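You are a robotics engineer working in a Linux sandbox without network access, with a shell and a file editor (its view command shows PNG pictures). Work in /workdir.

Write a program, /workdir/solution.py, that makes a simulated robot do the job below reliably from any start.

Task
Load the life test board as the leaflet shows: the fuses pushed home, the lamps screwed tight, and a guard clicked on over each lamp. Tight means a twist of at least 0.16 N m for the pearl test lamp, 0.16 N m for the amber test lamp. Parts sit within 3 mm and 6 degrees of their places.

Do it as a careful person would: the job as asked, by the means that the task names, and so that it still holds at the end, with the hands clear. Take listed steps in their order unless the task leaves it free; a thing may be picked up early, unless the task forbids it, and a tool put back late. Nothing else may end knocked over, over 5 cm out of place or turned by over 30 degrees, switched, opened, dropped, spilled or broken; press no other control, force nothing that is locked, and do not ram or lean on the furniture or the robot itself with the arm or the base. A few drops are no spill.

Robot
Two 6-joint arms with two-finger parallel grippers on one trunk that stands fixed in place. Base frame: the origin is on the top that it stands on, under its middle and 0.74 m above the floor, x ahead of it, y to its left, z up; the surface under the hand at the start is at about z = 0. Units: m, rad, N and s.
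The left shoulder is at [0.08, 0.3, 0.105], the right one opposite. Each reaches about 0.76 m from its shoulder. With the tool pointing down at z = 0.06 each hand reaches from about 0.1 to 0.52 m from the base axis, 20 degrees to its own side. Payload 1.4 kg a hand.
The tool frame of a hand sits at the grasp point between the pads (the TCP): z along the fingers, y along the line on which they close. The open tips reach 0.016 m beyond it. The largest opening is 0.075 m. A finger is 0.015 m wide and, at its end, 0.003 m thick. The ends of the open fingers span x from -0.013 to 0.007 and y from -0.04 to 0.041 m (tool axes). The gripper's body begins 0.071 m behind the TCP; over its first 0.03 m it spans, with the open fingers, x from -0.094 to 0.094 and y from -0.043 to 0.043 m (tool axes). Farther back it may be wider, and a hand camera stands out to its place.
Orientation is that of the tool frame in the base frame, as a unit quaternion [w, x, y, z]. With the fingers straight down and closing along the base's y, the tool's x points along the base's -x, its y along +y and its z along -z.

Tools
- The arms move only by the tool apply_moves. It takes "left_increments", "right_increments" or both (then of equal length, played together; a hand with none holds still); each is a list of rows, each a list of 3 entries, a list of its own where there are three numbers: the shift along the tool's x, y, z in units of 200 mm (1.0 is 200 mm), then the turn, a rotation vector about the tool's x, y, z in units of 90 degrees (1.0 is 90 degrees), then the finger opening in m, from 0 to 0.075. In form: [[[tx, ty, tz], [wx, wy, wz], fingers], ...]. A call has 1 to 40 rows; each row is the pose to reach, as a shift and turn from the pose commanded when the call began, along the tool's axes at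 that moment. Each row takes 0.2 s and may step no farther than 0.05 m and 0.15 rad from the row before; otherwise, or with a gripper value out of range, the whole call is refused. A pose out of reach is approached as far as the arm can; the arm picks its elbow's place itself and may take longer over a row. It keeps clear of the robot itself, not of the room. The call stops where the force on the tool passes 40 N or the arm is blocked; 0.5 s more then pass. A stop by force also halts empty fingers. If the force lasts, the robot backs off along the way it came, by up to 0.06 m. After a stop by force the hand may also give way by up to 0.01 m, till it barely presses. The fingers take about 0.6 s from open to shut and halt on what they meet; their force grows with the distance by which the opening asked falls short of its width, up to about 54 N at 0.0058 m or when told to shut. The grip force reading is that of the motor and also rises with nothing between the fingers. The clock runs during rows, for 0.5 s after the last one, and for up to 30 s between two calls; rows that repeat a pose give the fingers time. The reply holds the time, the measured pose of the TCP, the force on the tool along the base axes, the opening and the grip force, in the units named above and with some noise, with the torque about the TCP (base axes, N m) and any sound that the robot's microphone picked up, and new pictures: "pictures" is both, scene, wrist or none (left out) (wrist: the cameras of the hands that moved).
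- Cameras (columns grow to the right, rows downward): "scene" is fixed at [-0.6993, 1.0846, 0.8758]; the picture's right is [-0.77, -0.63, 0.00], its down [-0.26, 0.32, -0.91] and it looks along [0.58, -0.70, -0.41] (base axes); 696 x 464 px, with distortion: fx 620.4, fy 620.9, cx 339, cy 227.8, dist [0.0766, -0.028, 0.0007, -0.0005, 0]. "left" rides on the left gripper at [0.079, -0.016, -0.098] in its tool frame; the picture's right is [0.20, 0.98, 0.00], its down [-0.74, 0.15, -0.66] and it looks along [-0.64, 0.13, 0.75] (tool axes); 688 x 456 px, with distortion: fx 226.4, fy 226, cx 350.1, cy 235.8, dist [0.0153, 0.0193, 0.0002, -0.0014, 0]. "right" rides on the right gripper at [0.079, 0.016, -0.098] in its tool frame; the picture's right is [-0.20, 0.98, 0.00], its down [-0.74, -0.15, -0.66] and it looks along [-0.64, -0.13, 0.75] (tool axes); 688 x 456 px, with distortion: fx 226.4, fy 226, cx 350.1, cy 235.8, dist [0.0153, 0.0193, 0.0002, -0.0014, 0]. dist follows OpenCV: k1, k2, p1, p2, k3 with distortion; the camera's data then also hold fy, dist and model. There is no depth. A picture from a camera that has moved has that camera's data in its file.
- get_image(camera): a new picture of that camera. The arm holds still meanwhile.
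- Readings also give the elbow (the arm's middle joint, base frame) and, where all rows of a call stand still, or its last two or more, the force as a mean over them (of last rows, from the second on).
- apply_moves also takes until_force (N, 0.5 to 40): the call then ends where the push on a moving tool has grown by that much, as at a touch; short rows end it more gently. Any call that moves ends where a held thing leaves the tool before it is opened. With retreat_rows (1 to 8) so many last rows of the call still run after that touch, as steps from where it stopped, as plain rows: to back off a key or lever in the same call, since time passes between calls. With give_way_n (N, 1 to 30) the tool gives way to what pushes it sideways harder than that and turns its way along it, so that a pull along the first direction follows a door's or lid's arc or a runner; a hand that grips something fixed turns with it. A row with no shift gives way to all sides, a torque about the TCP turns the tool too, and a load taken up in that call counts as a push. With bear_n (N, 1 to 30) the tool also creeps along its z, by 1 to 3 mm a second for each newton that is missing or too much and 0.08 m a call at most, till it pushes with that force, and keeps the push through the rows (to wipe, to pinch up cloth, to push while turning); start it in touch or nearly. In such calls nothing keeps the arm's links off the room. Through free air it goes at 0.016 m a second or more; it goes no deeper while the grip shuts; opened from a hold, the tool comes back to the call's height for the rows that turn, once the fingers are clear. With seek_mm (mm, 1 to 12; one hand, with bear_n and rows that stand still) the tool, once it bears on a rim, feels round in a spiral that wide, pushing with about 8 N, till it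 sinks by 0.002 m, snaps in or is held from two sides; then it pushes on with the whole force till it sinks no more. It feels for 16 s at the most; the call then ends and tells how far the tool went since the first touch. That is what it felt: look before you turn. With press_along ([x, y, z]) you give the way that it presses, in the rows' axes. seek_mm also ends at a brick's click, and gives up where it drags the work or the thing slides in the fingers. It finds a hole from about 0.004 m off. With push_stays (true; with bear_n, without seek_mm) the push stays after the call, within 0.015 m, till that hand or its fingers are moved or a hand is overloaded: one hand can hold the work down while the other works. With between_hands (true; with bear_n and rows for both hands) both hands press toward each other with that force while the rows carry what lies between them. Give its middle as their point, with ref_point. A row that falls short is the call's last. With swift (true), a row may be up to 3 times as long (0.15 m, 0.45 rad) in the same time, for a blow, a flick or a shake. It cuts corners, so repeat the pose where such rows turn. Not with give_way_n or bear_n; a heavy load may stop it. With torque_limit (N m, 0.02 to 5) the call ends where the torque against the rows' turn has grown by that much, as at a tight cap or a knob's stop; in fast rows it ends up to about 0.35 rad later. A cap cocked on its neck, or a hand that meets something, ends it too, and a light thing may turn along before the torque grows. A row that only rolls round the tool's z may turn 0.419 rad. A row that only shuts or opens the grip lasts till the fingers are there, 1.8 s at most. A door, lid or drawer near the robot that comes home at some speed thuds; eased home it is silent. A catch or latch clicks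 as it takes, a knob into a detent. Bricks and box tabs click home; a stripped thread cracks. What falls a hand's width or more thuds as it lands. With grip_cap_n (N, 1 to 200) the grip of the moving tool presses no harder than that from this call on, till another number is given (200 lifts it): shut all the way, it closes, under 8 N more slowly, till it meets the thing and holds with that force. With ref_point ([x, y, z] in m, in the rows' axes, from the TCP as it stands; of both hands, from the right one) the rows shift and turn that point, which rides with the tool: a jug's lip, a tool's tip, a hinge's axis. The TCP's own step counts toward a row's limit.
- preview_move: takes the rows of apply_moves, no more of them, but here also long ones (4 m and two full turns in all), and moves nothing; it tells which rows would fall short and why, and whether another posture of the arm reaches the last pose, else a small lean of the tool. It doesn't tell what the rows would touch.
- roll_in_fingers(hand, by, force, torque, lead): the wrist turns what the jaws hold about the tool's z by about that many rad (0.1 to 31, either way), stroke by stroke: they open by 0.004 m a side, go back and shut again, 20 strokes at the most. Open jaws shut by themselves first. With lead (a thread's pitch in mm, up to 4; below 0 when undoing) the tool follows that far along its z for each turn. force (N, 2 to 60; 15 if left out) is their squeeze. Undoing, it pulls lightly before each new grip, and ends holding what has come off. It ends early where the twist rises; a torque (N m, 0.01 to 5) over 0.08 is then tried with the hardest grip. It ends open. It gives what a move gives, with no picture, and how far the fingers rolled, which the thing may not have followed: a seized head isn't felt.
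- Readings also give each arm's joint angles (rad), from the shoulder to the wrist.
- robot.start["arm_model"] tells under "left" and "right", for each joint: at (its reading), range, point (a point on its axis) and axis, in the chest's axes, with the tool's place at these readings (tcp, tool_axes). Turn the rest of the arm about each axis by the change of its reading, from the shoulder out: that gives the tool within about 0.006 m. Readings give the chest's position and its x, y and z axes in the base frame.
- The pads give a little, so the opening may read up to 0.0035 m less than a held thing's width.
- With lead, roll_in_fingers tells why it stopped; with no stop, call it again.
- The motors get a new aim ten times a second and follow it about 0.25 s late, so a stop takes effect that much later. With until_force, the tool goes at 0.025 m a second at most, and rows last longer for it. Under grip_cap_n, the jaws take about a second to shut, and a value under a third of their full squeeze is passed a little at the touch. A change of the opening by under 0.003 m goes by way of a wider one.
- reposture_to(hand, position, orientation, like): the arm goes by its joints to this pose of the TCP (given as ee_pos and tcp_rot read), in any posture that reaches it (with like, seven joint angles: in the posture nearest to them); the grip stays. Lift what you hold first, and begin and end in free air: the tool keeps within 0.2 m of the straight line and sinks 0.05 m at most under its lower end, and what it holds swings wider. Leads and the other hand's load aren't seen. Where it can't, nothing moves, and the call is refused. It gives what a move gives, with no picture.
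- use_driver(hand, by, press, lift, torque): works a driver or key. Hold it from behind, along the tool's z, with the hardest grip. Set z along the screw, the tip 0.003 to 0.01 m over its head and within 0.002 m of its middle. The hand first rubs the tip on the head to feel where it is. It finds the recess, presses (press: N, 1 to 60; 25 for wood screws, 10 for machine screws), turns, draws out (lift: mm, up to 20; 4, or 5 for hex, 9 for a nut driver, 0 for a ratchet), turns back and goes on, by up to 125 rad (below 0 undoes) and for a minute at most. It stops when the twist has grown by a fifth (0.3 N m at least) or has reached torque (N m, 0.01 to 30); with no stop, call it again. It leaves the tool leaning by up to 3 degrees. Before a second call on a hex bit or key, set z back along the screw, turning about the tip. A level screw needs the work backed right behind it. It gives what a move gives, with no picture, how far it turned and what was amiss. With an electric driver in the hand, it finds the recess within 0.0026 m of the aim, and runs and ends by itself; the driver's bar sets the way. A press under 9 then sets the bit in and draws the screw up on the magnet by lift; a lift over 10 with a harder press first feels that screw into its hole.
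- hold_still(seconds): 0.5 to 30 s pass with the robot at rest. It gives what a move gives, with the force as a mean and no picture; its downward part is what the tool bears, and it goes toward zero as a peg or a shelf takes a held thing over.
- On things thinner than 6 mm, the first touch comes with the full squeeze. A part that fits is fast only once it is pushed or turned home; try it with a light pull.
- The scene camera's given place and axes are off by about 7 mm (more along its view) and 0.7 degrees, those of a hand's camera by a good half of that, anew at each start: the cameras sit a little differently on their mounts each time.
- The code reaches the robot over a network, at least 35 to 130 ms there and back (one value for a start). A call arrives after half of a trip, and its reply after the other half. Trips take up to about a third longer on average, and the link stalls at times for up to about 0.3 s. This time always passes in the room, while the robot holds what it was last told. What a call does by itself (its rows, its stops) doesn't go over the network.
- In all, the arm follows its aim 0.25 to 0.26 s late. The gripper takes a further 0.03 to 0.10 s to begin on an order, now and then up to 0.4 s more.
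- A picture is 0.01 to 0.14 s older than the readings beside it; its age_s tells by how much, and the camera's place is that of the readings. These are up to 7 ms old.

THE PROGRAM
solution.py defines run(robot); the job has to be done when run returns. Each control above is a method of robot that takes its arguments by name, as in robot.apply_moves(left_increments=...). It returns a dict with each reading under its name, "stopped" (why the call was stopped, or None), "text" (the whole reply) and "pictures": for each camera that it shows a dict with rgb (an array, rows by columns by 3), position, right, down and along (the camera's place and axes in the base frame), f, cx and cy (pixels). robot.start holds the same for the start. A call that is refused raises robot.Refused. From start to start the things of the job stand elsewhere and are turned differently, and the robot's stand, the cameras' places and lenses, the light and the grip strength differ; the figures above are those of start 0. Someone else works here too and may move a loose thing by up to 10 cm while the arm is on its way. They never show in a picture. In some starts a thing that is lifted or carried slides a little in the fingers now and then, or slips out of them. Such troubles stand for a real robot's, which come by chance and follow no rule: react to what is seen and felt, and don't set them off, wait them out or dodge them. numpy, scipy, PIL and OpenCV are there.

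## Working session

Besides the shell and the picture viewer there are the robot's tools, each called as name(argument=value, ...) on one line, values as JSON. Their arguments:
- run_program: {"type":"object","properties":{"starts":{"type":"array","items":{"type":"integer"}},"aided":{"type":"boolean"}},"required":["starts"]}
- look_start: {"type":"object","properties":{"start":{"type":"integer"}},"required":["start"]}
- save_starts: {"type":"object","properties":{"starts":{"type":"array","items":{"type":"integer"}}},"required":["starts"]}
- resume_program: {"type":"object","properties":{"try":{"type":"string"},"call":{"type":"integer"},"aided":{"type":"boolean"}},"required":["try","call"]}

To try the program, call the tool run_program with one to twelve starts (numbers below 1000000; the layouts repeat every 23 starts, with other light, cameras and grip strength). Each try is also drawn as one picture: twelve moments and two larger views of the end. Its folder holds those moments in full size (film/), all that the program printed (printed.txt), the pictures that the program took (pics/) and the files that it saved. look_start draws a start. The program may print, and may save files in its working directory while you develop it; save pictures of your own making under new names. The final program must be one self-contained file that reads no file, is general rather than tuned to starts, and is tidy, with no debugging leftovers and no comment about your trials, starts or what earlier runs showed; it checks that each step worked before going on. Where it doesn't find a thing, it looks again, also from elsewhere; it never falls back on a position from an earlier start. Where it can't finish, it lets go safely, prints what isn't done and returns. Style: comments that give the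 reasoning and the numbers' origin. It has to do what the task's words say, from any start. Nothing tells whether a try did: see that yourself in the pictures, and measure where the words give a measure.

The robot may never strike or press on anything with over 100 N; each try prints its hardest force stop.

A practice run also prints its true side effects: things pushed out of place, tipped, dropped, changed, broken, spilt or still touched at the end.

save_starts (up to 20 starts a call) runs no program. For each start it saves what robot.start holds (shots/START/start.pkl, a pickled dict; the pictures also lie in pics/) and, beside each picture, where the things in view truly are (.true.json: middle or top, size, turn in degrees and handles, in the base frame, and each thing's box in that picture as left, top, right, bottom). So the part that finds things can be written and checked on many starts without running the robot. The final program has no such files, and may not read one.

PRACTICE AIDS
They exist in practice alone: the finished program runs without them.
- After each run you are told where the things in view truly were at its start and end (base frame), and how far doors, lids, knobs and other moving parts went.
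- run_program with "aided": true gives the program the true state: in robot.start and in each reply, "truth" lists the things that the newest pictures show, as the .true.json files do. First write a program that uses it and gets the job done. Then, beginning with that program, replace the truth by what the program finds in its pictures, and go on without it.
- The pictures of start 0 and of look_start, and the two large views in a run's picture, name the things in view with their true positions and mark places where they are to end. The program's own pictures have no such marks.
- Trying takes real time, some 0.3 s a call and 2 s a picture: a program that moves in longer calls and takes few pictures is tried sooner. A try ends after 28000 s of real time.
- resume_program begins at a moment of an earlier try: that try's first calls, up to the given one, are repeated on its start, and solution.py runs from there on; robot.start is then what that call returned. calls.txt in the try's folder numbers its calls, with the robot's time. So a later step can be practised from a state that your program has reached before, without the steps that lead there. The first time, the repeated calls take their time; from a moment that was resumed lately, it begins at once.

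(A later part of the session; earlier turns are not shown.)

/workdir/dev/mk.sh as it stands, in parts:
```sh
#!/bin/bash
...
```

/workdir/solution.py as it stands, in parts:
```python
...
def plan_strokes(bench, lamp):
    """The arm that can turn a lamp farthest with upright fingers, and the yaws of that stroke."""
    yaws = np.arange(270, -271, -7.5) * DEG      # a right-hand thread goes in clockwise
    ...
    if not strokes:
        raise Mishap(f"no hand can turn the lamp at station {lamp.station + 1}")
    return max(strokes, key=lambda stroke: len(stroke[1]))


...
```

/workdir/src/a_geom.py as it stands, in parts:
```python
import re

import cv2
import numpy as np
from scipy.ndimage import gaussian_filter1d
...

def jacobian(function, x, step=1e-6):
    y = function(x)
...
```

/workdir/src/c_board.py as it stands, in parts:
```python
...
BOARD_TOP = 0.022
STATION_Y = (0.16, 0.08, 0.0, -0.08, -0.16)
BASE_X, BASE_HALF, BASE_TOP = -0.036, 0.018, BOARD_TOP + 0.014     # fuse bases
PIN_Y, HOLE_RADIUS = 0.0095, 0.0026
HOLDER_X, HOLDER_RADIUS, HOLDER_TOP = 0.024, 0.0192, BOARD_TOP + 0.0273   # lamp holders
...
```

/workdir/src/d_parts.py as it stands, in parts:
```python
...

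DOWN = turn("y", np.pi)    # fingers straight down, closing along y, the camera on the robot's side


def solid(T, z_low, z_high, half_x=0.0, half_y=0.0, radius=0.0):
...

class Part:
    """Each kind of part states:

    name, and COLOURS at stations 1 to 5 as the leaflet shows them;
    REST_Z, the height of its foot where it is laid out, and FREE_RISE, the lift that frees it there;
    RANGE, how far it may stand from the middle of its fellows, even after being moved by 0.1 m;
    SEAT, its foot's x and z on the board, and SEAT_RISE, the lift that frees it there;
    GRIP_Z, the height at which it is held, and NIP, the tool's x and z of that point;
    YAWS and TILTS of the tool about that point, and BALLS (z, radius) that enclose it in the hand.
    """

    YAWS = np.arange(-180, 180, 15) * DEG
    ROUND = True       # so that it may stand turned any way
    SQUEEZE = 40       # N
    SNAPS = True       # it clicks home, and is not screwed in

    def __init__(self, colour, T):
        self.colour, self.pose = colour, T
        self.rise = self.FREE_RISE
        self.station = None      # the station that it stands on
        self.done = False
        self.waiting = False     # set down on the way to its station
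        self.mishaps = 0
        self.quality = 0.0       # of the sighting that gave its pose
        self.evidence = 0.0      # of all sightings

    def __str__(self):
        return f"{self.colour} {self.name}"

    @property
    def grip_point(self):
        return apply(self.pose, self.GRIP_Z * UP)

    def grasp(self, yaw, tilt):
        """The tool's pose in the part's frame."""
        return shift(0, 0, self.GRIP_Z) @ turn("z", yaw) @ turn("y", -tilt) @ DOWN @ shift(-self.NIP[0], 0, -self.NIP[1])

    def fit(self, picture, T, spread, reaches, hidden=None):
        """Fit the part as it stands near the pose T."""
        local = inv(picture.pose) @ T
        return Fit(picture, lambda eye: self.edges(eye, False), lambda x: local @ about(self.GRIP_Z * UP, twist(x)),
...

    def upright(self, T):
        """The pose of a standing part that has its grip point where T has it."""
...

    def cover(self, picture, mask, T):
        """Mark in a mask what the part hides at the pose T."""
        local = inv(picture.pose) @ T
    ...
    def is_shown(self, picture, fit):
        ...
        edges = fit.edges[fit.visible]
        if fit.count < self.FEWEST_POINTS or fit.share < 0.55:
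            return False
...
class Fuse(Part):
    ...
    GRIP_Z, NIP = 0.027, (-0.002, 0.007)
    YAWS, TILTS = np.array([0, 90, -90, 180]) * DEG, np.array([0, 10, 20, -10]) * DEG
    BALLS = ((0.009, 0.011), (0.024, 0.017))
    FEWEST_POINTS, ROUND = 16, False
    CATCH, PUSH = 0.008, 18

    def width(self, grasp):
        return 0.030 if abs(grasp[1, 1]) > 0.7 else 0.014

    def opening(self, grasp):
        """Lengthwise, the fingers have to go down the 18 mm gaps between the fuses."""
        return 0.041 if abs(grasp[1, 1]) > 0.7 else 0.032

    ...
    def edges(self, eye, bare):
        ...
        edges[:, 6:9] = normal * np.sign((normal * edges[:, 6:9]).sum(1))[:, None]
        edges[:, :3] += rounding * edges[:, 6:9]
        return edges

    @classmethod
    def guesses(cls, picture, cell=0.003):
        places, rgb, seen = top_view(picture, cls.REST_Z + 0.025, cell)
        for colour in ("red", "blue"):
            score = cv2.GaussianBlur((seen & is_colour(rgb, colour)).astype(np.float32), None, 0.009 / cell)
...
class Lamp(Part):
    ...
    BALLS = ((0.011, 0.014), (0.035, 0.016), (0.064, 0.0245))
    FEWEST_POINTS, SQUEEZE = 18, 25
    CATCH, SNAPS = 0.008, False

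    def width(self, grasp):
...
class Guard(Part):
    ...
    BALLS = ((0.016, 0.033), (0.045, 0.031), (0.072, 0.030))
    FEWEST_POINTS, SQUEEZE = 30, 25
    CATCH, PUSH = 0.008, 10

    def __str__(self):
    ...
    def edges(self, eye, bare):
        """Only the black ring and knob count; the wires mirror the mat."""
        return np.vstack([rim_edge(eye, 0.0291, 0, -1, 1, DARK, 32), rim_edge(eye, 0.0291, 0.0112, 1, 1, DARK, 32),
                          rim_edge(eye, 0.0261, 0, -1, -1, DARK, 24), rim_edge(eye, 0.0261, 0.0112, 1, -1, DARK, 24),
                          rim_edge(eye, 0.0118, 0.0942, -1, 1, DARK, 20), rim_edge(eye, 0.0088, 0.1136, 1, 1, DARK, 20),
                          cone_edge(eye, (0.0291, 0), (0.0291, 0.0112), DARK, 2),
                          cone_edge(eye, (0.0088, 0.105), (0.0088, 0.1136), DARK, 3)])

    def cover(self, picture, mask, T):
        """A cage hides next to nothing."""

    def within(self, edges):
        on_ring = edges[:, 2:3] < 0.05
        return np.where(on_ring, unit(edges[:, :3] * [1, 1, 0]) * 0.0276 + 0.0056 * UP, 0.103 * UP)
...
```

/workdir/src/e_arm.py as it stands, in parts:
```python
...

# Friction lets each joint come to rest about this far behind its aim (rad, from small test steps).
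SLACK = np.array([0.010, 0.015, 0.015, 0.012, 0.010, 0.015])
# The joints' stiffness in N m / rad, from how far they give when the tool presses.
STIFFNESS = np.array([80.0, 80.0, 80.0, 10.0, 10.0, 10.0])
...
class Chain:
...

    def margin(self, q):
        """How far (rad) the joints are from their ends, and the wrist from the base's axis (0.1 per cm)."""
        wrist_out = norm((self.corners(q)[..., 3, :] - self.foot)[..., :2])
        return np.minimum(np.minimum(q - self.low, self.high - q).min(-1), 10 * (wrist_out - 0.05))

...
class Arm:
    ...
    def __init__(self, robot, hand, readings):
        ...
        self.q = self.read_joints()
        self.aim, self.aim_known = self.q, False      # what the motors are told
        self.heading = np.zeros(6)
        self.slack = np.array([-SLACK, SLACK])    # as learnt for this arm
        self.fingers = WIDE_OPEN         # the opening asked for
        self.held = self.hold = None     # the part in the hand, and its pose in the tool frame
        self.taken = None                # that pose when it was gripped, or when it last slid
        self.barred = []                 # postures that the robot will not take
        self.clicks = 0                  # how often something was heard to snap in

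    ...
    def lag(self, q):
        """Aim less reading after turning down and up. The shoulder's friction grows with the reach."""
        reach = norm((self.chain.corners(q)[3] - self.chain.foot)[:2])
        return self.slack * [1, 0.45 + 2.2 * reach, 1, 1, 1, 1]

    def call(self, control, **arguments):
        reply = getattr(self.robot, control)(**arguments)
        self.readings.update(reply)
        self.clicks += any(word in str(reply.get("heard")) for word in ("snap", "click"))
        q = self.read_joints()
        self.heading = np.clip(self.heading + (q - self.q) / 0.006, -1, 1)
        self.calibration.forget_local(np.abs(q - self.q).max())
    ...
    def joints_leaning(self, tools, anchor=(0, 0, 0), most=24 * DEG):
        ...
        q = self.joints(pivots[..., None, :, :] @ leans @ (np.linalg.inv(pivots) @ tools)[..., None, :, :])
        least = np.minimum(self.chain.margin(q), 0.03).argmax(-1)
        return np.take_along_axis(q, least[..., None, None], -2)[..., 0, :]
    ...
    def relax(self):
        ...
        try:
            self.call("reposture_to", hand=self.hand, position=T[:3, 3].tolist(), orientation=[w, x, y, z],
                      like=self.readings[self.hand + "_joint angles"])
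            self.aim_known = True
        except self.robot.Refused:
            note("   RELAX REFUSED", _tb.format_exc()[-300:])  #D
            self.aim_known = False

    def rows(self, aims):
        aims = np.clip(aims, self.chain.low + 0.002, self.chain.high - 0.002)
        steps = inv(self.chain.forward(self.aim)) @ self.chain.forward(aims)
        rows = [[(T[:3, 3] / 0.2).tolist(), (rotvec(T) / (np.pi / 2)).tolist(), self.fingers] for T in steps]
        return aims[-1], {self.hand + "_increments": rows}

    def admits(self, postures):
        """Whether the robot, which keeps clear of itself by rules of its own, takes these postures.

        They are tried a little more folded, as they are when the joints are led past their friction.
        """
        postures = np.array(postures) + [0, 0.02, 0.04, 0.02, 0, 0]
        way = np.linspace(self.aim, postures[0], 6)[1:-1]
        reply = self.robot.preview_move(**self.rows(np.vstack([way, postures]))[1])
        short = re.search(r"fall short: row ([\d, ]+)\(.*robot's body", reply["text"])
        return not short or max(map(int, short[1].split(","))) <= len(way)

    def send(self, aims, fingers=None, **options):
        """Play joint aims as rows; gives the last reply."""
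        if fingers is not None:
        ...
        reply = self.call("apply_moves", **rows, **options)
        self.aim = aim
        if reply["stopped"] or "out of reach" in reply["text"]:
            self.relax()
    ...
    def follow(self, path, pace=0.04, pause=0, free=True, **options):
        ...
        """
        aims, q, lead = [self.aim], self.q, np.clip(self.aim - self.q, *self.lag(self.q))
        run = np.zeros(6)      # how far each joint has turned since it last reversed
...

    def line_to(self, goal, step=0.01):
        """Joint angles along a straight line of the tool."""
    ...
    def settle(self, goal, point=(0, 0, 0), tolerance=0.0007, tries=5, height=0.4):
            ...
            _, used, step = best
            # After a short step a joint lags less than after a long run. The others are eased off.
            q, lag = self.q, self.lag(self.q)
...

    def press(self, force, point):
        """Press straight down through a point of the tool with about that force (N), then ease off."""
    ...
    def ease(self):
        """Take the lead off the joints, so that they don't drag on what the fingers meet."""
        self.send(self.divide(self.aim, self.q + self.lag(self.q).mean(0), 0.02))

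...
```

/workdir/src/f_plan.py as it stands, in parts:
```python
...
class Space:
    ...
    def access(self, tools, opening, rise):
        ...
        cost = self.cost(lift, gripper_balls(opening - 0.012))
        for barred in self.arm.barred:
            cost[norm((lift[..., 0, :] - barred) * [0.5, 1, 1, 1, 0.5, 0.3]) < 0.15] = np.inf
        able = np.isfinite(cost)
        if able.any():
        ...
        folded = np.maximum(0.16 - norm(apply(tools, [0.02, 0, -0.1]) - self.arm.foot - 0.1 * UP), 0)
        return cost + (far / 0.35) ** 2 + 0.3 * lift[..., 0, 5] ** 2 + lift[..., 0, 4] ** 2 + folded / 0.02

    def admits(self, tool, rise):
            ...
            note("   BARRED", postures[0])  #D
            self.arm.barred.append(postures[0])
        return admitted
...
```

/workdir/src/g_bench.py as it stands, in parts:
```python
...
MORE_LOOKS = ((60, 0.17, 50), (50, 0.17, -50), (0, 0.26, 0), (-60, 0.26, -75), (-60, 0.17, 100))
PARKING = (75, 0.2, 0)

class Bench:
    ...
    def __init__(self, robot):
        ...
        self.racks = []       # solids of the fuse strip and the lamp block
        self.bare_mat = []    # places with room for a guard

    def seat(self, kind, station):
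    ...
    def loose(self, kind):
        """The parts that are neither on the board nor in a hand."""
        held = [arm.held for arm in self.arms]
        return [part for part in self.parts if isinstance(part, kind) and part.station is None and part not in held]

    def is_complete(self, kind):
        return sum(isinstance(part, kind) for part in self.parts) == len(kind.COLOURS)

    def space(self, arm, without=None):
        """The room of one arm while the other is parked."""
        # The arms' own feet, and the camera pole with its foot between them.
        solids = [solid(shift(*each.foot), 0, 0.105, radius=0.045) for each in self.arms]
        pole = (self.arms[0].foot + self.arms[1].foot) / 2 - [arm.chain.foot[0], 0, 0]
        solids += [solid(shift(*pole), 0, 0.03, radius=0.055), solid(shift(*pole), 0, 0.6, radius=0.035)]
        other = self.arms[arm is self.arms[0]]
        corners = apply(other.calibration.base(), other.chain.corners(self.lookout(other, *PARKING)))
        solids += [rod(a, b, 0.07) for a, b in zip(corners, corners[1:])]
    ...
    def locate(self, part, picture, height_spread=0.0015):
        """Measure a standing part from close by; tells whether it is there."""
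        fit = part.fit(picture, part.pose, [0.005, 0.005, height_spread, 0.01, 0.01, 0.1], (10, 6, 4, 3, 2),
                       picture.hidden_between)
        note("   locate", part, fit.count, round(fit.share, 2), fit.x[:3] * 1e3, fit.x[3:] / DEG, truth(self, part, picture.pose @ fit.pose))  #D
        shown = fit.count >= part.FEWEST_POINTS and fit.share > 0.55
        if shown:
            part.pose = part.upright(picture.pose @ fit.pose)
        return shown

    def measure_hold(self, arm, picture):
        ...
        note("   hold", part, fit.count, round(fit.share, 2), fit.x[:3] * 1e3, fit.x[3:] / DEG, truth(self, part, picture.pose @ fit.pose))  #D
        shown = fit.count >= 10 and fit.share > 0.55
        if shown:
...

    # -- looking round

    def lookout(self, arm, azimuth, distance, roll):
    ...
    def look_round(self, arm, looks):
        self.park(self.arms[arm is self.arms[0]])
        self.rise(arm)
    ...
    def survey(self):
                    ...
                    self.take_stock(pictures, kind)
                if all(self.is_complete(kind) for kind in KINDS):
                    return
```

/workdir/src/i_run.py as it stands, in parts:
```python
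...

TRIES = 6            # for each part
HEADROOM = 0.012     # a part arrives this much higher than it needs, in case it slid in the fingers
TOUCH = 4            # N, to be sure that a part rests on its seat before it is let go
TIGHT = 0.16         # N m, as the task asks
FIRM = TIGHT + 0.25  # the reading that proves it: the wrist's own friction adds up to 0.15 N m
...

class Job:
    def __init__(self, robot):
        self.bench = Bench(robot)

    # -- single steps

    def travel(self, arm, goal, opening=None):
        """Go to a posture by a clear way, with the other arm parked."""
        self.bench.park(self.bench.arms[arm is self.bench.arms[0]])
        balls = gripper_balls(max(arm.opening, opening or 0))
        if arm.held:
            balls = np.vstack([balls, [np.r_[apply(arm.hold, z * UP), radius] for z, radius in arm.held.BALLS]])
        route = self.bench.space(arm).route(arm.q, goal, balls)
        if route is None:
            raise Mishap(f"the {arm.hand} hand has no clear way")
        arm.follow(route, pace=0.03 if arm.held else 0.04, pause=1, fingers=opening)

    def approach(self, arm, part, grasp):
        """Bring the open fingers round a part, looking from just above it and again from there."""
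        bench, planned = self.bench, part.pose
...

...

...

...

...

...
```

```bash
cd /workdir && cp -r src tmp/src_016 && cat > tmp/ed.py <<'E'
def sub(f,*pairs):
    p='/workdir/src/'+f; s=open(p).read()
    for a,b in zip(pairs[::2],pairs[1::2]):
        assert s.count(a)==1,(f,s.count(a),a)
        s=s.replace(a,b)
    open(p,'w').write(s)
def between(f,a,b,new):
    """replace from the start of a up to (not including) b"""
    p='/workdir/src/'+f; s=open(p).read(); assert s.count(a)==1,(f,s.count(a),a)
    i=s.index(a); j=s.index(b,i+1) if b else len(s); open(p,'w').write(s[:i]+new+s[j:])
E
cat > tmp/e1.py <<'E'
from ed import *
sub('e_arm.py',
'''# Friction lets each joint come to rest about this far behind its aim (rad, from small test steps).
SLACK = np.array([0.010, 0.015, 0.015, 0.012, 0.010, 0.015])
''','''# Friction lets each joint come to rest this far behind its aim, give or take 0.004 (rad, measured
# from moves in free air), and by a share of that after a short nudge.
SLACK = np.array([0.006, 0.0135, 0.0155, 0.012, 0.0095, 0.012])
NUDGE_SHARE = np.array([1, 1, 0.6, 0.85, 1, 0.85])
''',
'''    def margin(self, q):
''','''    def margin(self, q, joints=slice(6)):
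''',
'np.minimum(q - self.low, self.high - q).min(-1), 10','np.minimum(q - self.low, self.high - q)[..., joints].min(-1), 10',
'''        self.aim, self.aim_known = self.q, False      # what the motors are told
        self.heading = np.zeros(6)
        self.slack = np.array([-SLACK, SLACK])    # as learnt for this arm
''','''        self.aim = self.q                # what the motors are told
        self.aim_doubt = None            # the covariance of its error, as shift and turn of the tool
        self.heading = np.zeros(6)
''',
'''        self.barred = []                 # postures that the robot will not take
''','''        self.shunned = []                # postures that gave trouble, each with a cost
''',
'''        """Aim less reading after turning down and up. The shoulder's friction grows with the reach."""
''','''        """The joints' slack in a posture: the shoulder's friction grows with the reach."""
''','return self.slack * [1,','return SLACK * [1,',
'''        reply = getattr(self.robot, control)(**arguments)
''','''        try:
            reply = getattr(self.robot, control)(**arguments)
        except self.robot.Refused as refusal:
            raise Mishap(f"{control} was refused: {refusal}") from refusal
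''',
'np.minimum(self.chain.margin(q), 0.03).argmax(-1)','np.minimum(self.chain.margin(q, slice(1, 4)), 0.03).argmax(-1)',
r'''\(.*robot's body"''',r'''\(.*would meet"''',
)
between('e_arm.py','''        try:
            self.call("reposture_to"''','    def rows(','''        try:
            self.call("reposture_to", hand=self.hand, position=T[:3, 3].tolist(), orientation=[w, x, y, z],
                      like=self.readings[self.hand + "_joint angles"])
            self.aim_doubt = spread_of(0.001, 0.003)
        except Mishap as refusal:  #D
            note("   RELAX REFUSED", refusal)  #D
            self.aim_doubt = spread_of(0.006, 0.03)  #D
        except Mishap:
            self.aim_doubt = spread_of(0.006, 0.03)

    def learn_aim(self, run, share=1.0):
        """Joints that have just run freely (rad) lag by their slack, and so tell where the aim truly is.

        The robot's aim strays from the sum of the rows by some millimetres, which is a lot for a
        nearly straight elbow. This is the update of a Kalman filter for that error.
        """
        used = np.abs(run) > 0.007
        to_joints = np.linalg.inv(self.chain.rates(self.aim))
        H = to_joints[used]
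        S = H @ self.aim_doubt @ H.T + 0.004 ** 2 * np.eye(len(H))
        gain, limit = self.aim_doubt @ H.T @ np.linalg.inv(S), 3 * np.sqrt(np.diag(S))
        miss = (self.q + share * np.sign(run) * self.lag(self.q) - self.aim)[used]
        self.aim = self.aim + to_joints @ gain @ np.clip(miss, -limit, limit)
        self.aim_doubt = self.aim_doubt - gain @ H @ self.aim_doubt

''')
sub('e_arm.py','''        self.aim = aim
        if reply''','''        self.aim_doubt = self.aim_doubt + spread_of(0.0002 + 0.001 * norm((aim - self.aim)[:3]), 0.0004)
        self.aim = aim
        if reply''')
between('e_arm.py','        aims, q, lead = [self.aim]','    def line_to','''        aims, q, lead = [self.aim], self.q, np.clip(self.aim - self.q, -self.lag(self.q), self.lag(self.q))
        run = np.zeros(6)      # how far each joint has turned since it last reversed
        for goal in path:
            run = np.where((goal - q) * run < 0, 0, run) + goal - q
            lead = np.clip(lead + 10 * (goal - q), -self.lag(goal), self.lag(goal))
            aims += self.divide(aims[-1], goal + lead, pace) + [goal + lead] * pause
            q = goal
        reply = self.send(aims[1:] + aims[-1:] * 2, **options)
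        if free and "out of reach" not in reply["text"]:
            self.learn_aim(run * (np.abs(aims[-1] - self.aim) < 1e-6))
        return reply

''')
between('e_arm.py','            # After a short step a joint lags','    def press','''            # The joints that are to stay are eased off a little.
            q, stuck = self.q, stuck * (stuck * step > 0)
            ahead = NUDGE_SHARE * np.sign(step) * self.lag(q) + stuck
            aims = self.divide(self.aim, q + np.where(used, step + ahead, 0.6 * lead), 0.02)
            if "out of reach" not in self.send(aims + aims[-1:] * 3)["text"]:
                self.learn_aim(self.q - q, NUDGE_SHARE)
            stuck = (stuck + 0.003 * np.sign(step)) * ((self.q - q) * step < 0.4 * step ** 2)

''')
sub('e_arm.py','self.divide(self.aim, self.q + self.lag(self.q).mean(0), 0.02)','self.divide(self.aim, self.q, 0.02)')
sub('a_geom.py','def jacobian(','''def spread_of(shift_spread, turn_spread):
    """The covariance of a pose from its standard deviations."""
    return np.diag(np.repeat([shift_spread, turn_spread], 3) ** 2)


def jacobian(''')
sub('f_plan.py','''        for barred in self.arm.barred:
            cost[norm((lift[..., 0, :] - barred) * [0.5, 1, 1, 1, 0.5, 0.3]) < 0.15] = np.inf
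''','''        for posture, extra in self.arm.shunned:
            cost[norm((lift[..., 0, :] - posture) * [0.5, 1, 1, 1, 0.5, 0.3]) < 0.15] += extra
''','''        return cost + (far / 0.35) ** 2 + 0.3 * lift[..., 0, 5] ** 2 + lift[..., 0, 4] ** 2 + folded / 0.02
''','''        stretched = np.maximum(0.8 - lift[..., -1, 2], 0)     # the straighter the elbow, the worse it steers
        return (cost + (far / 0.35) ** 2 + 0.3 * lift[..., 0, 5] ** 2 + lift[..., 0, 4] ** 2
                + folded / 0.02 + (stretched / 0.25) ** 2)
''','self.arm.barred.append(postures[0])','self.arm.shunned.append((postures[0], np.inf))')
sub('d_parts.py','np.array([0, 10, 20, -10]) * DEG','np.array([0, 10, 20, 30, 40, -10, -20]) * DEG',
'''        edges[:, :3] += rounding * edges[:, 6:9]
        return edges
''','''        edges[:, :3] += rounding * edges[:, 6:9]
        return edges

    def within(self, edges):
        """Near the outline, for the top bears white lettering."""
        return edges[:, :3] - 0.002 * edges[:, 6:9]
''')
between('d_parts.py','        """Only the black ring and knob count','    def cover(self, picture, mask, T):\n        """A cage','''        """Only the black ring and knob count; the wires mirror the mat.

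        Lit from above they are as bright as the mat in the shade, but less green.
        """
        colour = [0.3, -1.0, 0.0]
        rims = ((0.0291, 0, -1, 1, 32), (0.0291, 0.0112, 1, 1, 32), (0.0261, 0, -1, -1, 24), (0.0261, 0.0112, 1, -1, 24),
                (0.0118, 0.0942, -1, 1, 20), (0.0088, 0.1136, 1, 1, 20))
        return np.vstack([rim_edge(eye, radius, z, up, out, colour, count) for radius, z, up, out, count in rims]
                         + [cone_edge(eye, (0.0291, 0), (0.0291, 0.0112), colour, 2),
                            cone_edge(eye, (0.0088, 0.105), (0.0088, 0.1136), colour, 3)])

''')
E
cd tmp && python3 e1.py
```

```text
(no output)
```

```bash
cd /workdir && cat > tmp/e2.py <<'E'
from ed import *
sub('e_arm.py','self.learn_aim(run * (np.abs(aims[-1] - self.aim) < 1e-6))','self.learn_aim(run)')
between('d_parts.py','class Part:','    def upright(','''class Part:
    """Each kind of part states:

    name, and COLOURS at stations 1 to 5 as the leaflet shows them;
    REST_Z, the height of its foot where it is laid out, and FREE_RISE, the lift that frees it there;
    RANGE, how far it may stand from the middle of its fellows, even after being moved by 0.1 m;
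    SEAT, its foot's x and z on the board, and SEAT_RISE, the lift that frees it there;
    GRIP_Z, the height at which it is held, and NIP, the tool's x and z of that point;
    YAWS and TILTS of the tool about that point, and BALLS (z, radius) that enclose it in the hand;
    FEWEST_POINTS of its outline that a picture has to show, and their LEAST_SHARE of those in view;
    LYING, the height of that point and the tilt of its axis when it has fallen over;
    BLOB, the radius of the patch of colour round that point.
    """

    YAWS = np.arange(-180, 180, 15) * DEG
    FALLEN_TILTS = np.array([-90, -70, -58, -52, -44, -36, 0, 12, 24, 36, 44, 52, 58, 70, 90]) * DEG
    ROUND = True       # so that it may stand turned any way
    SNAPS = True       # it clicks home under PUSH (N), and is not screwed in
    SQUEEZE = 25       # N: ample for a part's weight and a lamp's twist, and gentle on glass
    LEAST_SHARE = 0.55

    def __init__(self, colour, T):
        self.colour, self.pose = colour, T
        self.rise = self.FREE_RISE
        self.station = None      # the station that it stands on
        self.done = False
        self.waiting = False     # set down on the way to its station
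        self.quality = 0.0       # of the sighting that gave its pose
        self.evidence = 0.0      # of all sightings

    def __str__(self):
        return f"{self.colour} {self.name}"

    @property
    def grip_point(self):
        return apply(self.pose, self.GRIP_Z * UP)

    @property
    def fallen(self):
        return self.pose is not None and tilt_of(self.pose) > DEG

    @property
    def tilts(self):
        return self.FALLEN_TILTS if self.fallen else self.TILTS

    @property
    def nip(self):
        return self.NIP

    @classmethod
    def lying(cls, grip_point, heading):
        return shift(*grip_point) @ turn("z", heading) @ turn("y", cls.LYING[1]) @ shift(0, 0, -cls.GRIP_Z)

    def grasp(self, yaw, tilt):
        """The tool's pose in the part's frame."""
        return shift(0, 0, self.GRIP_Z) @ turn("z", yaw) @ turn("y", -tilt) @ DOWN @ shift(-self.nip[0], 0, -self.nip[1])

    def fit(self, picture, T, spread, reaches, hidden=None):
        """Fit the part near the pose T; spread is that of its grip point and its turn, in base axes."""
        camera, centre = inv(picture.pose), apply(T, self.GRIP_Z * UP)
        return Fit(picture, lambda eye: self.edges(eye, tilt_of(T) > 0.5), lambda x: camera @ about(centre, twist(x)) @ T,
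                   spread, reaches, hidden=hidden)

''')
sub('d_parts.py',
'    FEWEST_POINTS, ROUND = 16, False\n    CATCH, PUSH = 0.008, 18\n','''    FEWEST_POINTS, ROUND = 16, False
    PUSH, SQUEEZE = 18, 40       # the pads' friction has to bear the push
    LYING, BLOB = (0.007, 90 * DEG), 0.012

    @property
    def nip(self):
        """A fallen fuse is so low that only the very tips get at it."""
        return (0.0, 0.015) if self.fallen else self.NIP
''',
'    FEWEST_POINTS, SQUEEZE = 18, 25\n    CATCH, SNAPS = 0.008, False\n','    FEWEST_POINTS, SNAPS = 18, False\n    LYING, BLOB = (0.024, 79 * DEG), 0.022\n',
'    FEWEST_POINTS, SQUEEZE = 30, 25\n    CATCH, PUSH = 0.008, 10\n','''    FALLEN_TILTS = Part.FALLEN_TILTS[Part.FALLEN_TILTS >= 0]     # else the fingers' flare meets the flange
    FEWEST_POINTS, LEAST_SHARE = 30, 0.45               # wires and lamp hide some of the ring
    PUSH = 10
    LYING, BLOB = (0.028, 90 * DEG), 0.010
''',
'if fit.count < self.FEWEST_POINTS or fit.share < 0.55:','if fit.count < self.FEWEST_POINTS or fit.share < Part.LEAST_SHARE:')

sub('g_bench.py','PARKING = (75, 0.2, 0)','PARKING = (75, 0.27, 0)     # so far out that the upper arm leans away from the other hand',
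'''        self.bare_mat = []    # places with room for a guard
''','''        self.vacated = []     # (kind, pose) of the places in them from which parts were taken
        self.bare_mat = []    # places with room for a guard
''',
'''        """The parts that are neither on the board nor in a hand."""''','''        """The parts that stand neither on the board nor are in a hand."""''',
'''        return [part for part in self.parts if isinstance(part, kind) and part.station is None and part not in held]

    def is_complete(self, kind):
        return sum(isinstance(part, kind) for part in self.parts) == len(kind.COLOURS)
''','''        return [part for part in self.parts if isinstance(part, kind) and part.station is None
                and part not in held and not part.fallen]

    def missing(self):
        """Kind and colour of the parts whose whereabouts are not known."""
        known = [part.colour for part in self.parts]
        return [(kind, colour) for kind in KINDS for colour in sorted(set(kind.COLOURS))
                if known.count(colour) < kind.COLOURS.count(colour)]

    def other(self, arm):
        return self.arms[arm is self.arms[0]]
''','other = self.arms[arm is self.arms[0]]\n','other = self.other(arm)\n','self.park(self.arms[arm is self.arms[0]])','self.park(self.other(arm))',
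'''        """Measure a standing part from close by; tells whether it is there."""
        fit = part.fit(picture, part.pose, [0.005, 0.005, height_spread, 0.01, 0.01, 0.1], (10, 6, 4, 3, 2),
''','''        """Measure a part from close by; tells whether it is there."""
        lean = 0.04 if part.fallen else 0.01
        fit = part.fit(picture, part.pose, [0.005, 0.005, height_spread, lean, lean, 0.1], (10, 6, 4, 3, 2),
''','''        shown = fit.count >= part.FEWEST_POINTS and fit.share > 0.55
        if shown:
            part.pose = part.upright(picture.pose @ fit.pose)
''','''        shown = fit.count >= part.FEWEST_POINTS and fit.share > part.LEAST_SHARE
        if shown:
            part.pose = picture.pose @ fit.pose if part.fallen else part.upright(picture.pose @ fit.pose)
''','shown = fit.count >= 10 and fit.share > 0.55','shown = fit.count >= 10 and fit.share > part.LEAST_SHARE',
'''    # -- looking round
''','''    # -- getting about and looking round

    def travel(self, arm, goal, opening=None):
        """Go to a posture by a clear way, with the other arm parked."""
        self.park(self.other(arm))
        balls = gripper_balls(max(arm.opening, opening or 0))
        if arm.held:
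            balls = np.vstack([balls, [np.r_[apply(arm.hold, z * UP), radius] for z, radius in arm.held.BALLS]])
        route = self.space(arm).route(arm.q, goal, balls)
        if route is None:
            raise Mishap(f"the {arm.hand} hand has no clear way")
        arm.follow(route, pace=0.03 if arm.held else 0.04, pause=1, fingers=opening)
''','''                if all(self.is_complete(kind) for kind in KINDS):
''','''                if not self.missing():
''')
E
cd tmp && python3 e2.py && cd .. && cat > src/h_job.py <<'E'
# ---------------------------------------------------------------- who takes what

RELAY_COST = 8.0     # of setting a part down on the way, in the units of Space.access

# Where a part is to go: its pose, the lift that frees it, the station if it is one, and whether it stays.
Spot = namedtuple("Spot", "pose rise station final", defaults=(None, False))
Leg = namedtuple("Leg", "cost arm part grasp spot")


def cheapest(legs):
    return min(legs, key=lambda leg: leg.cost, default=Leg(np.inf, None, None, None, None))


def dearer(leg, extra):
    return leg._replace(cost=leg.cost + extra)


def grasp_costs(bench, part, spot):
    """For each arm, what the part's grasps (tilts by yaws) cost with the part at the spot."""
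    grasps = part.grasp(part.YAWS, part.tilts[:, None])
    openings = np.array([part.opening(grasp) for grasp in grasps[0]])
    costs = {arm: np.zeros(grasps.shape[:2]) + (part.tilts[:, None] / 0.6) ** 2 for arm in bench.arms}
    for arm, opening in product(bench.arms, set(openings)):
        alike = openings == opening
        costs[arm][:, alike] += bench.space(arm, part).access(spot.pose @ grasps[:, alike], opening, spot.rise)
    return costs


def best_leg(part, take, put, spot=None):
    """The cheapest leg to a spot, given the grasp costs at both ends."""
    legs = []
    for arm in take:
        total = take[arm] + (put[arm].min(1, keepdims=True) if part.ROUND else put[arm])
        i, j = np.unravel_index(total.argmin(), total.shape)
        legs.append(Leg(total[i, j], arm, part, part.grasp(part.YAWS[j], part.tilts[i]), spot))
    return cheapest(legs)


def seat_spot(bench, kind, station, final=True):
    return Spot(bench.seat(kind, station), kind.SEAT_RISE, station, final)


def mat_places(bench, room, rank, count):
    """Places on the bare mat with that much room round them and between them, the lowest in rank first."""
    space, places = bench.space(bench.arms[0]), []
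    for place in sorted(bench.bare_mat, key=rank):
        if (len(places) < count and all(norm(place - other) > room for other in places)
                and space.distance(place[None] + 0.01 * UP, np.array([room]))[0] >= FAR_ENOUGH):
            places.append(place)
    return places


def resting_spots(bench, kind, station):
    """Where a part can wait: a guard on the mat, a fuse or lamp only in a free place of board or rack."""
    if kind is Guard:
        middle = (bench.arms[0].foot + bench.arms[1].foot) / 2 + [0.15, 0, 0]
        places = mat_places(bench, 0.035, lambda place: norm((place - middle) * [1, 2, 0]), 10)
        for arm in bench.arms:
            places += mat_places(bench, 0.07, lambda place: norm(place - arm.foot - [0.25, 0, 0]), 3)
        return [Spot(shift(*place), kind.FREE_RISE) for place in places]
    seats = [seat_spot(bench, kind, other, False) for other in STATIONS if other != station]
    holes = [Spot(T, kind.FREE_RISE) for owner, T in bench.vacated if owner is kind]
    taken = [part.pose[:2, 3] for part in bench.parts if all(part is not arm.held for arm in bench.arms)]
    return [spot for spot in seats + holes if all(norm(spot.pose[:2, 3] - place) > 0.02 for place in taken)]


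def lying_spots(bench, part):
    """Where a part can be laid down with room for a slanting hand: at an easy distance, any way round."""
    places = [place for arm in bench.arms
              for place in mat_places(bench, 0.08, lambda place: abs(norm(place - arm.foot) - 0.3)
                                      + 0.2 * norm(place - part.grip_point), 2)]
    return [Spot(part.lying(place + part.LYING[0] * UP, heading * DEG), FALLEN_RISE)
            for place in places for heading in range(0, 360, 45)]


def plan_transfer(bench, kind, station, parts):
    """The next leg of the cheapest way to bring one of the parts to the station.

    It counts in what the other parts will cost, so that none is left for a station out of its reach.
    """
    sample, seat = kind(kind.COLOURS[station], None), seat_spot(bench, kind, station)
    takes = [grasp_costs(bench, part, part) for part in parts]
    puts = [grasp_costs(bench, part, seat) for part in parts]
    others = [grasp_costs(bench, sample, seat_spot(bench, kind, other)) for other in STATIONS
              if kind.COLOURS[other] == sample.colour and other != station and not bench.is_done(kind, other)]
    later = np.array([[min(best_leg(sample, take, put).cost, 2.5 * RELAY_COST) for put in others] for take in takes])
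    extras = []
    for i, part in enumerate(parts):
        rest = np.delete(later, i, 0)
        extras.append(0.8 * rest[linear_sum_assignment(rest)].sum() - RELAY_COST * part.waiting)
    choices = list(zip(parts, takes, puts, extras))
    best = cheapest(dearer(best_leg(part, take, put, seat), extra) for part, take, put, extra in choices)
    if best.cost - extras[parts.index(best.part)] > RELAY_COST + 6:
        for spot in resting_spots(bench, kind, station):
            between = grasp_costs(bench, sample, spot)
            for part, take, put, extra in choices:
                onward = RELAY_COST + best_leg(part, between, put).cost
                best = cheapest([best, dearer(best_leg(part, take, between, spot), onward + extra)])
    return best


def plan_rescue(bench, part, station):
    """The next leg for a fallen part: to stand it up, or first to lay it where a hand can do that.

    The hand cannot get level with the bench. So it takes the part at a slant of up to 45 degrees,
    and stands it up at the slant that is left.
    """
    kind = type(part)
    spots = resting_spots(bench, kind, station)
    if kind is not Guard and kind.COLOURS[station] == part.colour and not bench.part_at(kind, station):
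        spots.append(seat_spot(bench, kind, station, False))
    if not part.ROUND:
        spots += [spot._replace(pose=spot.pose @ turn("z", np.pi)) for spot in spots]
    puts = [grasp_costs(bench, part, spot) for spot in spots]

    def stand_up(take):
        return cheapest(best_leg(part, take, put, spot) for put, spot in zip(puts, spots))

    take = grasp_costs(bench, part, part)
    best = stand_up(take)
    if best.cost > 3 * RELAY_COST:
        for spot in lying_spots(bench, part):
            between = grasp_costs(bench, part, spot)
            best = cheapest([best, dearer(best_leg(part, take, between, spot), stand_up(between).cost)])
    return best


def plan_strokes(bench, lamp):
    """The arm that can turn a lamp farthest with upright fingers, and the yaws of that stroke."""
    yaws = np.arange(270, -271, -7.5) * DEG      # a right-hand thread goes in clockwise
    low = lamp.upright(shift(0, 0, -lamp.THREAD) @ bench.seat(Lamp, lamp.station))
    strokes = []
    for arm in bench.arms:
        able = bench.space(arm, lamp).access(low @ lamp.grasp(yaws, 0), lamp.opening(None), lamp.THREAD) < 8
        runs = np.split(np.arange(len(yaws)), np.flatnonzero(np.diff(able)) + 1)
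        strokes += [(arm, yaws[run]) for run in runs if able[run[0]] and len(run) > 3]
    if not strokes:
        raise Mishap(f"no hand can turn the lamp at station {lamp.station + 1}")
    return max(strokes, key=lambda stroke: len(stroke[1]) - 30 * norm(low[:3, 3] - stroke[0].foot))


E
cat > tmp/e3.py <<'E'
from ed import *
sub('a_geom.py','import re\n','import re\nfrom collections import namedtuple\nfrom itertools import product\n')
sub('c_board.py','STATION_Y = (0.16, 0.08, 0.0, -0.08, -0.16)\n','STATION_Y = (0.16, 0.08, 0.0, -0.08, -0.16)\nSTATIONS = range(len(STATION_Y))\n')
sub('d_parts.py','''the camera on the robot's side
''','''the camera on the robot's side
FALLEN_RISE = 0.025        # the lift that frees a part which lies on its side
''')
between('i_run.py','TRIES = 6 ','HEADROOM','STEPS = 30           # that one part may take, mishaps included; two or three do as a rule\n')
sub('i_run.py','TIGHT = 0.16 ','CATCH = 0.008        # a part that stays this high has not found its hole; the shallowest is 12 mm deep\nTIGHT = 0.16 ')
between('i_run.py','class Job:','    def insert(','''class Job:
    def __init__(self, robot):
        self.bench = Bench(robot)
        self.spot = None          # where the part in the hand is to go
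        self.misses = 0           # how often it has failed to get there
        self.attempt = None       # the arm and posture last aimed at, to be shunned after a mishap
        self.troubled = False     # a step broke off, so that a hand may be anywhere
        self.searching = False    # a part has gone astray

    # -- single steps

    def lose(self, part, how):
        if part in self.bench.parts:
            self.bench.parts.remove(part)
        self.searching = bool(self.bench.missing())
        raise Mishap(f"the {part} {how}")

    def approach(self, arm, part, grasp):
        """Bring the open fingers round a part, looking from just above it and again from there."""
        bench, planned = self.bench, part.grip_point
        self.attempt = arm, arm.joints(part.pose @ grasp)
        bench.travel(arm, bench.space(arm).way_out(part.pose @ grasp)[-1], part.opening(grasp))
        picture = bench.look(arm)
        for kind in KINDS:
            if bench.loose(kind) and not part.fallen:
                bench.take_stock([picture], kind)
        if part not in bench.parts or not bench.locate(part, picture):
            self.lose(part, "is not where it was")
        if norm(part.grip_point - planned) > 0.015:
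            raise Mishap(f"the {part} has moved")
        arm.follow(bench.space(arm).way_out(part.pose @ grasp)[::-1], pace=0.015)
        before = part.grip_point
        if not bench.locate(part, bench.look(arm)) or norm(part.grip_point - before) > 0.008:
            raise Mishap(f"the {part} is not between the fingers")
        arm.settle(part.pose @ grasp, tolerance=0.0012, tries=4, height=0.8)

    def shut_on(self, arm, part, grasp):
        arm.grip(0, grip_cap_n=part.SQUEEZE)
        note("   gripped", arm.opening, arm.force, arm.torque * 100)  #D
        # At this squeeze the pads give by 1 to 2 mm.
        if not -0.0028 < arm.opening - part.width(grasp) < 0.002:
            raise Mishap(f"the fingers did not close on the {part}")

    def pick(self, arm, part, grasp):
        bench = self.bench
        self.approach(arm, part, grasp)
        self.shut_on(arm, part, grasp)
        if part.rack() and part in bench.loose(type(part)) and not part.waiting:
            bench.vacated.append((type(part), part.pose))
        x, _, z = apply(inv(arm.tool), part.grip_point) - apply(inv(grasp), part.GRIP_Z * UP)
        arm.held, part.station = part, None
        arm.hold = arm.taken = shift(x, 0, z) @ inv(grasp)
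        self.lift(arm, part.rise)
        note("   lifted", x * 1e3, z * 1e3, arm.opening, arm.force)  #D

    def lift(self, arm, rise):
        heights = np.linspace(0, rise, int(rise / 0.007) + 2)[1:]
        arm.follow(arm.joints_leaning(shift(0, 0, heights) @ arm.tool, arm.hold[:3, 3]), pace=0.01)

    def feel_hold(self, arm):
        """The fingers shut when a part slips out of them."""
        part = arm.held
        if arm.opening < part.width(inv(arm.hold)) / 3:
            note("DROP", part, arm.tool[:3, 3] * 1e3)  #D
            arm.held = None
            self.lose(part, "slipped out of the fingers")

    def check_hold(self, arm):
        """Make sure that the part is still in the hand, and measure how it lies there."""
        self.feel_hold(arm)
        if not self.bench.measure_hold(arm, self.bench.look(arm)):
            raise Mishap(f"the {arm.held} does not show in the hand")

    def turns_at(self, arm, spot):
        """The poses that the held part may take at a spot, and what each costs."""
        part, grasp = arm.held, inv(arm.hold)
        targets = spot.pose @ turn("z", part.YAWS if part.ROUND else np.zeros(1))
        return targets, self.bench.space(arm).access(targets @ grasp, part.opening(grasp), spot.rise)

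    def best_turn(self, arm, spot):
        while True:
            targets, costs = self.turns_at(arm, spot)
            if np.isinf(costs.min()):
                raise Mishap(f"the {arm.held} lies too awkwardly in the hand")
            if self.bench.space(arm).admits(targets[costs.argmin()] @ inv(arm.hold), spot.rise):
                return targets[costs.argmin()]

''')
sub('i_run.py','height() > part.CATCH','height() > CATCH','if spot.station is None or not part.SNAPS:','if not (spot.final and part.SNAPS):',
'''        self.travel(arm, arm.joints_leaning(shift(0, 0, spot.rise + HEADROOM) @ target @ inv(arm.hold), arm.hold[:3, 3]))
''','''        self.attempt = arm, arm.joints(target @ inv(arm.hold))
        high = shift(0, 0, spot.rise + HEADROOM) @ target @ inv(arm.hold)
        self.bench.travel(arm, arm.joints_leaning(high, arm.hold[:3, 3]))
''','''            arm.move(shift(0, 0, spot.rise) @ target @ inv(arm.hold))
''','','''        part.done = spot.station is not None and part.SNAPS and not part.waiting
        self.withdraw(arm)
        if not self.bench.locate(part, self.bench.look(arm), 0.004):
            raise Mishap(f"the {part} does not show where it was set")
''','''        part.waiting = not spot.final
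        self.withdraw(arm)
        if not self.bench.locate(part, self.bench.look(arm), 0.004):
            self.lose(part, "does not show where it was set")
        # Its seat centres a part; one picture measures it only to some 4 mm.
        part.done = spot.final and part.SNAPS and norm(part.pose[:3, 3] - spot.pose[:3, 3]) < 0.008
''','''                if arm.twist > FIRM:
                    return True
''','''                if arm.twist > FIRM:
                    return to_go - turned < 8     # else it has jammed high up on its thread
''')
between('i_run.py','''        self.withdraw(arm)
        self.bench.locate(lamp''',None,'''        else:
            raise Mishap(f"the {lamp} does not get tight")
        self.withdraw(arm)
        self.bench.locate(lamp, self.bench.look(arm), 0.004)

    def fetch(self, kind, station):
        """Take up the part that is to move next; a fallen one comes first, for it may be in the way."""
        bench, there = self.bench, self.bench.part_at(kind, station)
        fallen = [part for part in bench.parts if part.fallen and isinstance(part, kind)]
        parts = [part for part in bench.parts if part.colour == kind.COLOURS[station] and not part.done and not part.fallen]
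        leg = cheapest(plan_rescue(bench, part, station) for part in fallen)
        if np.isinf(leg.cost) and parts:
            leg = plan_transfer(bench, kind, station, [there] if there else parts)
        if np.isinf(leg.cost):
            self.searching = True
            raise Mishap(f"no hand can bring a {kind(kind.COLOURS[station], None)} to station {station + 1}")
        note("PLAN", station + 1, leg.arm.hand, leg.part, leg.part.pose[:2, 3] * 1e3, "yaw %d tilt %d" % (round(yaw_of(leg.grasp) / DEG), round(np.arctan2(-leg.grasp[2, 0], -leg.grasp[2, 2]) / DEG)), "to", leg.spot.station, leg.spot.pose[:2, 3] * 1e3, "lying" * int(tilt_of(leg.spot.pose) > 0.1), "cost %.1f" % leg.cost)  #D
        bench.park(bench.other(leg.arm))
        if bench.space(leg.arm).admits(leg.part.pose @ leg.grasp, leg.part.rise):
            self.spot, self.misses = leg.spot, 0
            self.pick(leg.arm, leg.part, leg.grasp)

    # -- after a mishap

    def divert(self, arm, station):
        """Choose the easiest spot for setting the held part down, so that it can be gripped anew."""
        for spots in (resting_spots(self.bench, type(arm.held), station), lying_spots(self.bench, arm.held)):
            costs = [self.turns_at(arm, spot)[1].min() for spot in spots]
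            if min(costs, default=np.inf) < np.inf:
                self.spot = spots[np.argmin(costs)]
                note("DIVERT", self.spot.station, self.spot.pose[:3, 3] * 1e3)  #D
                return

    def tidy_up(self, station):
        """Get the hands into free air, and see to it that the next try is not the same as the last."""
        if self.attempt:
            self.attempt[0].shunned.append((self.attempt[1], 1.5))
            self.attempt = None
        for arm in self.bench.arms:
            if arm.held:
                arm.send([arm.aim] * 3)     # time for the fingers to shut if they have become empty
                self.feel_hold(arm)
                for site in (arm.held, self.spot):
                    x, y, z = site.pose[:3, 3] - (arm.tool @ arm.hold)[:3, 3]
                    if np.hypot(x, y) < 0.03 and z + site.rise > 0.004:
                        self.lift(arm, z + site.rise)
                self.misses += 1
                if self.misses >= 3:
                    self.divert(arm, station)
            elif arm.tool[2, 3] < 0.16:
                if arm.fingers == 0:
                    arm.grip(min(arm.opening + 0.015, WIDE_OPEN))
                self.withdraw(arm)
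        self.troubled = False

    # -- the whole of it

    def step(self, kind, station):
        """Do the next thing on the way to having a part of this kind fast at the station."""
        bench, there = self.bench, self.bench.part_at(kind, station)
        carrier = next((arm for arm in bench.arms if arm.held), None)
        try:
            if self.troubled:
                self.tidy_up(station)
            elif carrier:
                self.place(carrier, self.spot)
            elif self.searching:
                bench.survey()
                self.searching = False
            elif there and kind is Lamp:
                self.tighten(there)
            else:
                self.fetch(kind, station)
        except Mishap as mishap:
            note("MISHAP", mishap)  #D
            print(f"Station {station + 1}: {mishap}.")
            self.troubled = True

    def load(self, kind):
        """Serve all stations, twice over if need be; tells whether all are done.

        Those farthest from the parts come first, while other seats are still free to pass a part on.
        """
        bench = self.bench
        home = bench.homes.get(kind, np.zeros(3))
        for station in 2 * sorted(STATIONS, key=lambda n: -norm(bench.seat(kind, n)[:3, 3] - home)):
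            for _ in range(STEPS):
                there = bench.part_at(kind, station)
                if there and (there.done or there.colour != kind.COLOURS[station]):
                    break
                self.step(kind, station)
        return all(bench.is_done(kind, station) for station in STATIONS)

    def finish(self):
        """Set down what is still in a hand, take both hands away and tell what is not done."""
        bench = self.bench
        for arm in bench.arms:
            try:
                if arm.held:
                    self.let_go(arm)
                elif self.troubled:
                    self.tidy_up(None)
                bench.park(arm)
            except Mishap as mishap:
                print(f"While finishing: {mishap}.")
        for kind, station in product(KINDS, STATIONS):
            if not bench.is_done(kind, station):
                print(f"Not done: the {kind.name} at station {station + 1}.")

    def let_go(self, arm):
        """Lower the held part onto the bare mat, however it lies in the hand, and open the fingers."""
        bench, part = self.bench, arm.held
        for place in mat_places(bench, 0.06, lambda place: abs(norm(place - arm.foot) - 0.27), 1):
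            x, y, _ = place - arm.foot
            tool = shift(*place) @ turn("z", np.arctan2(y, x)) @ DOWN
            depth = max([0.018] + [apply(arm.hold, z * UP)[2] + radius for z, radius in part.BALLS])
            bench.travel(arm, arm.joints_leaning(shift(0, 0, depth + 0.02) @ tool))
            arm.move(shift(0, 0, min(depth, arm.hold[2, 3] + 0.003) if arm.hold[2, 2] < -0.95 else depth) @ tool, free=False)
        arm.grip(part.opening(inv(arm.hold)))
        arm.held = None

    def work(self):
        bench = self.bench
        try:
            for arm in bench.arms:
                arm.relax()
            bench.survey()
        except Mishap as mishap:
            print(f"While looking round: {mishap}.")
        if bench.board is None:
            print("The board is nowhere to be seen.")
        elif all(self.load(kind) for kind in KINDS):      # in the leaflet's order, each kind in full
            print("The board is loaded.")
        self.finish()


def run(robot):
    Job(robot).work()
''')
E
cd tmp && python3 e3.py && cd .. && cat > dev/x6.py <<'E'

def run(robot):
    job=Job(robot); b=job.bench; rng=np.random.default_rng(int(robot.start['pictures']['scene']['f']*100))
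    for a in b.arms: a.relax()
    b.survey(); drops=[]
    for kind,st in ((Fuse,2),(Fuse,1),(Lamp,2),(Lamp,1),(Guard,2)):
        try:
            job.fetch(kind,st); arm=next(a for a in b.arms if a.held); part=arm.held
            target=job.best_turn(arm,job.spot); f=arm.follow
            def cut(route,**kw):
                P=np.vstack([arm.q,route]); s=rng.uniform(.3,.97)*(len(P)-1); i=int(s)
                return f(list(P[1:i+1])+[P[i]+(s-i)*(P[i+1]-P[i])],**kw)
            arm.follow=cut
            b.travel(arm,arm.joints_leaning(shift(0,0,job.spot.rise+HEADROOM)@target@inv(arm.hold),arm.hold[:3,3])); arm.follow=f
            arm.grip(WIDE_OPEN); arm.held=None; b.parts.remove(part); note('DROP',part,arm.tool[:3,3]*1e3); drops.append((kind,part.colour)); b.rise(arm)
        except (Mishap,StopIteration) as e: note('MISHAP',e)
    known=[(p.name,p.colour,p.pose,p.station) for p in b.parts]; T={}
    W=b.board@inv(shift(.3,round(b.board[1,3]*20)/20,0))
    def rec(arm,p,n,tag):
        _NOTES.append((n,'look',dict(hand=arm.hand,pose=p.pose,tool=p.pose@inv(arm.calibration.mount()),opening=p.opening,board=b.board,held=None,parts=known,tag=tag)))
        for t in _LOG[n][2].get('truth') or []:
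            c=apply(W,t['centre'])
            if t['name'][-4:] in('fuse','lamp','uard') and (t['tilt']>5 or all(norm((c-k[2][:3,3])[:2])>.012 for k in known)): T[t['name']]=(c,t)
    for arm in b.arms:
        ps=b.look_round(arm,FIRST_LOOKS); ns=[n for n,l in enumerate(_LOG) if l[0]=='get_image'][-len(ps):]
        for p,n in zip(ps,ns): rec(arm,p,n,'far')
    for name,(c,t) in list(T.items()):
        note('TRUTH',t); arm=min(b.arms,key=lambda a:norm(a.foot-c)); b.park(b.other(arm)); x,y,_=c-arm.foot
        for roll in(-80,0,80):
            q=arm.joints_leaning(shift(c[0],c[1],.16)@turn('z',np.arctan2(y,x)+roll*DEG)@DOWN,most=45*DEG)
            if arm.chain.margin(q)>0:
                arm.follow([q]); p=arm.picture(); b.learn_pose(arm,p); rec(arm,p,len(_LOG)-1,name)
E
dev/mk.sh x6.py
```

```text
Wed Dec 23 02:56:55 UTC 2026
```

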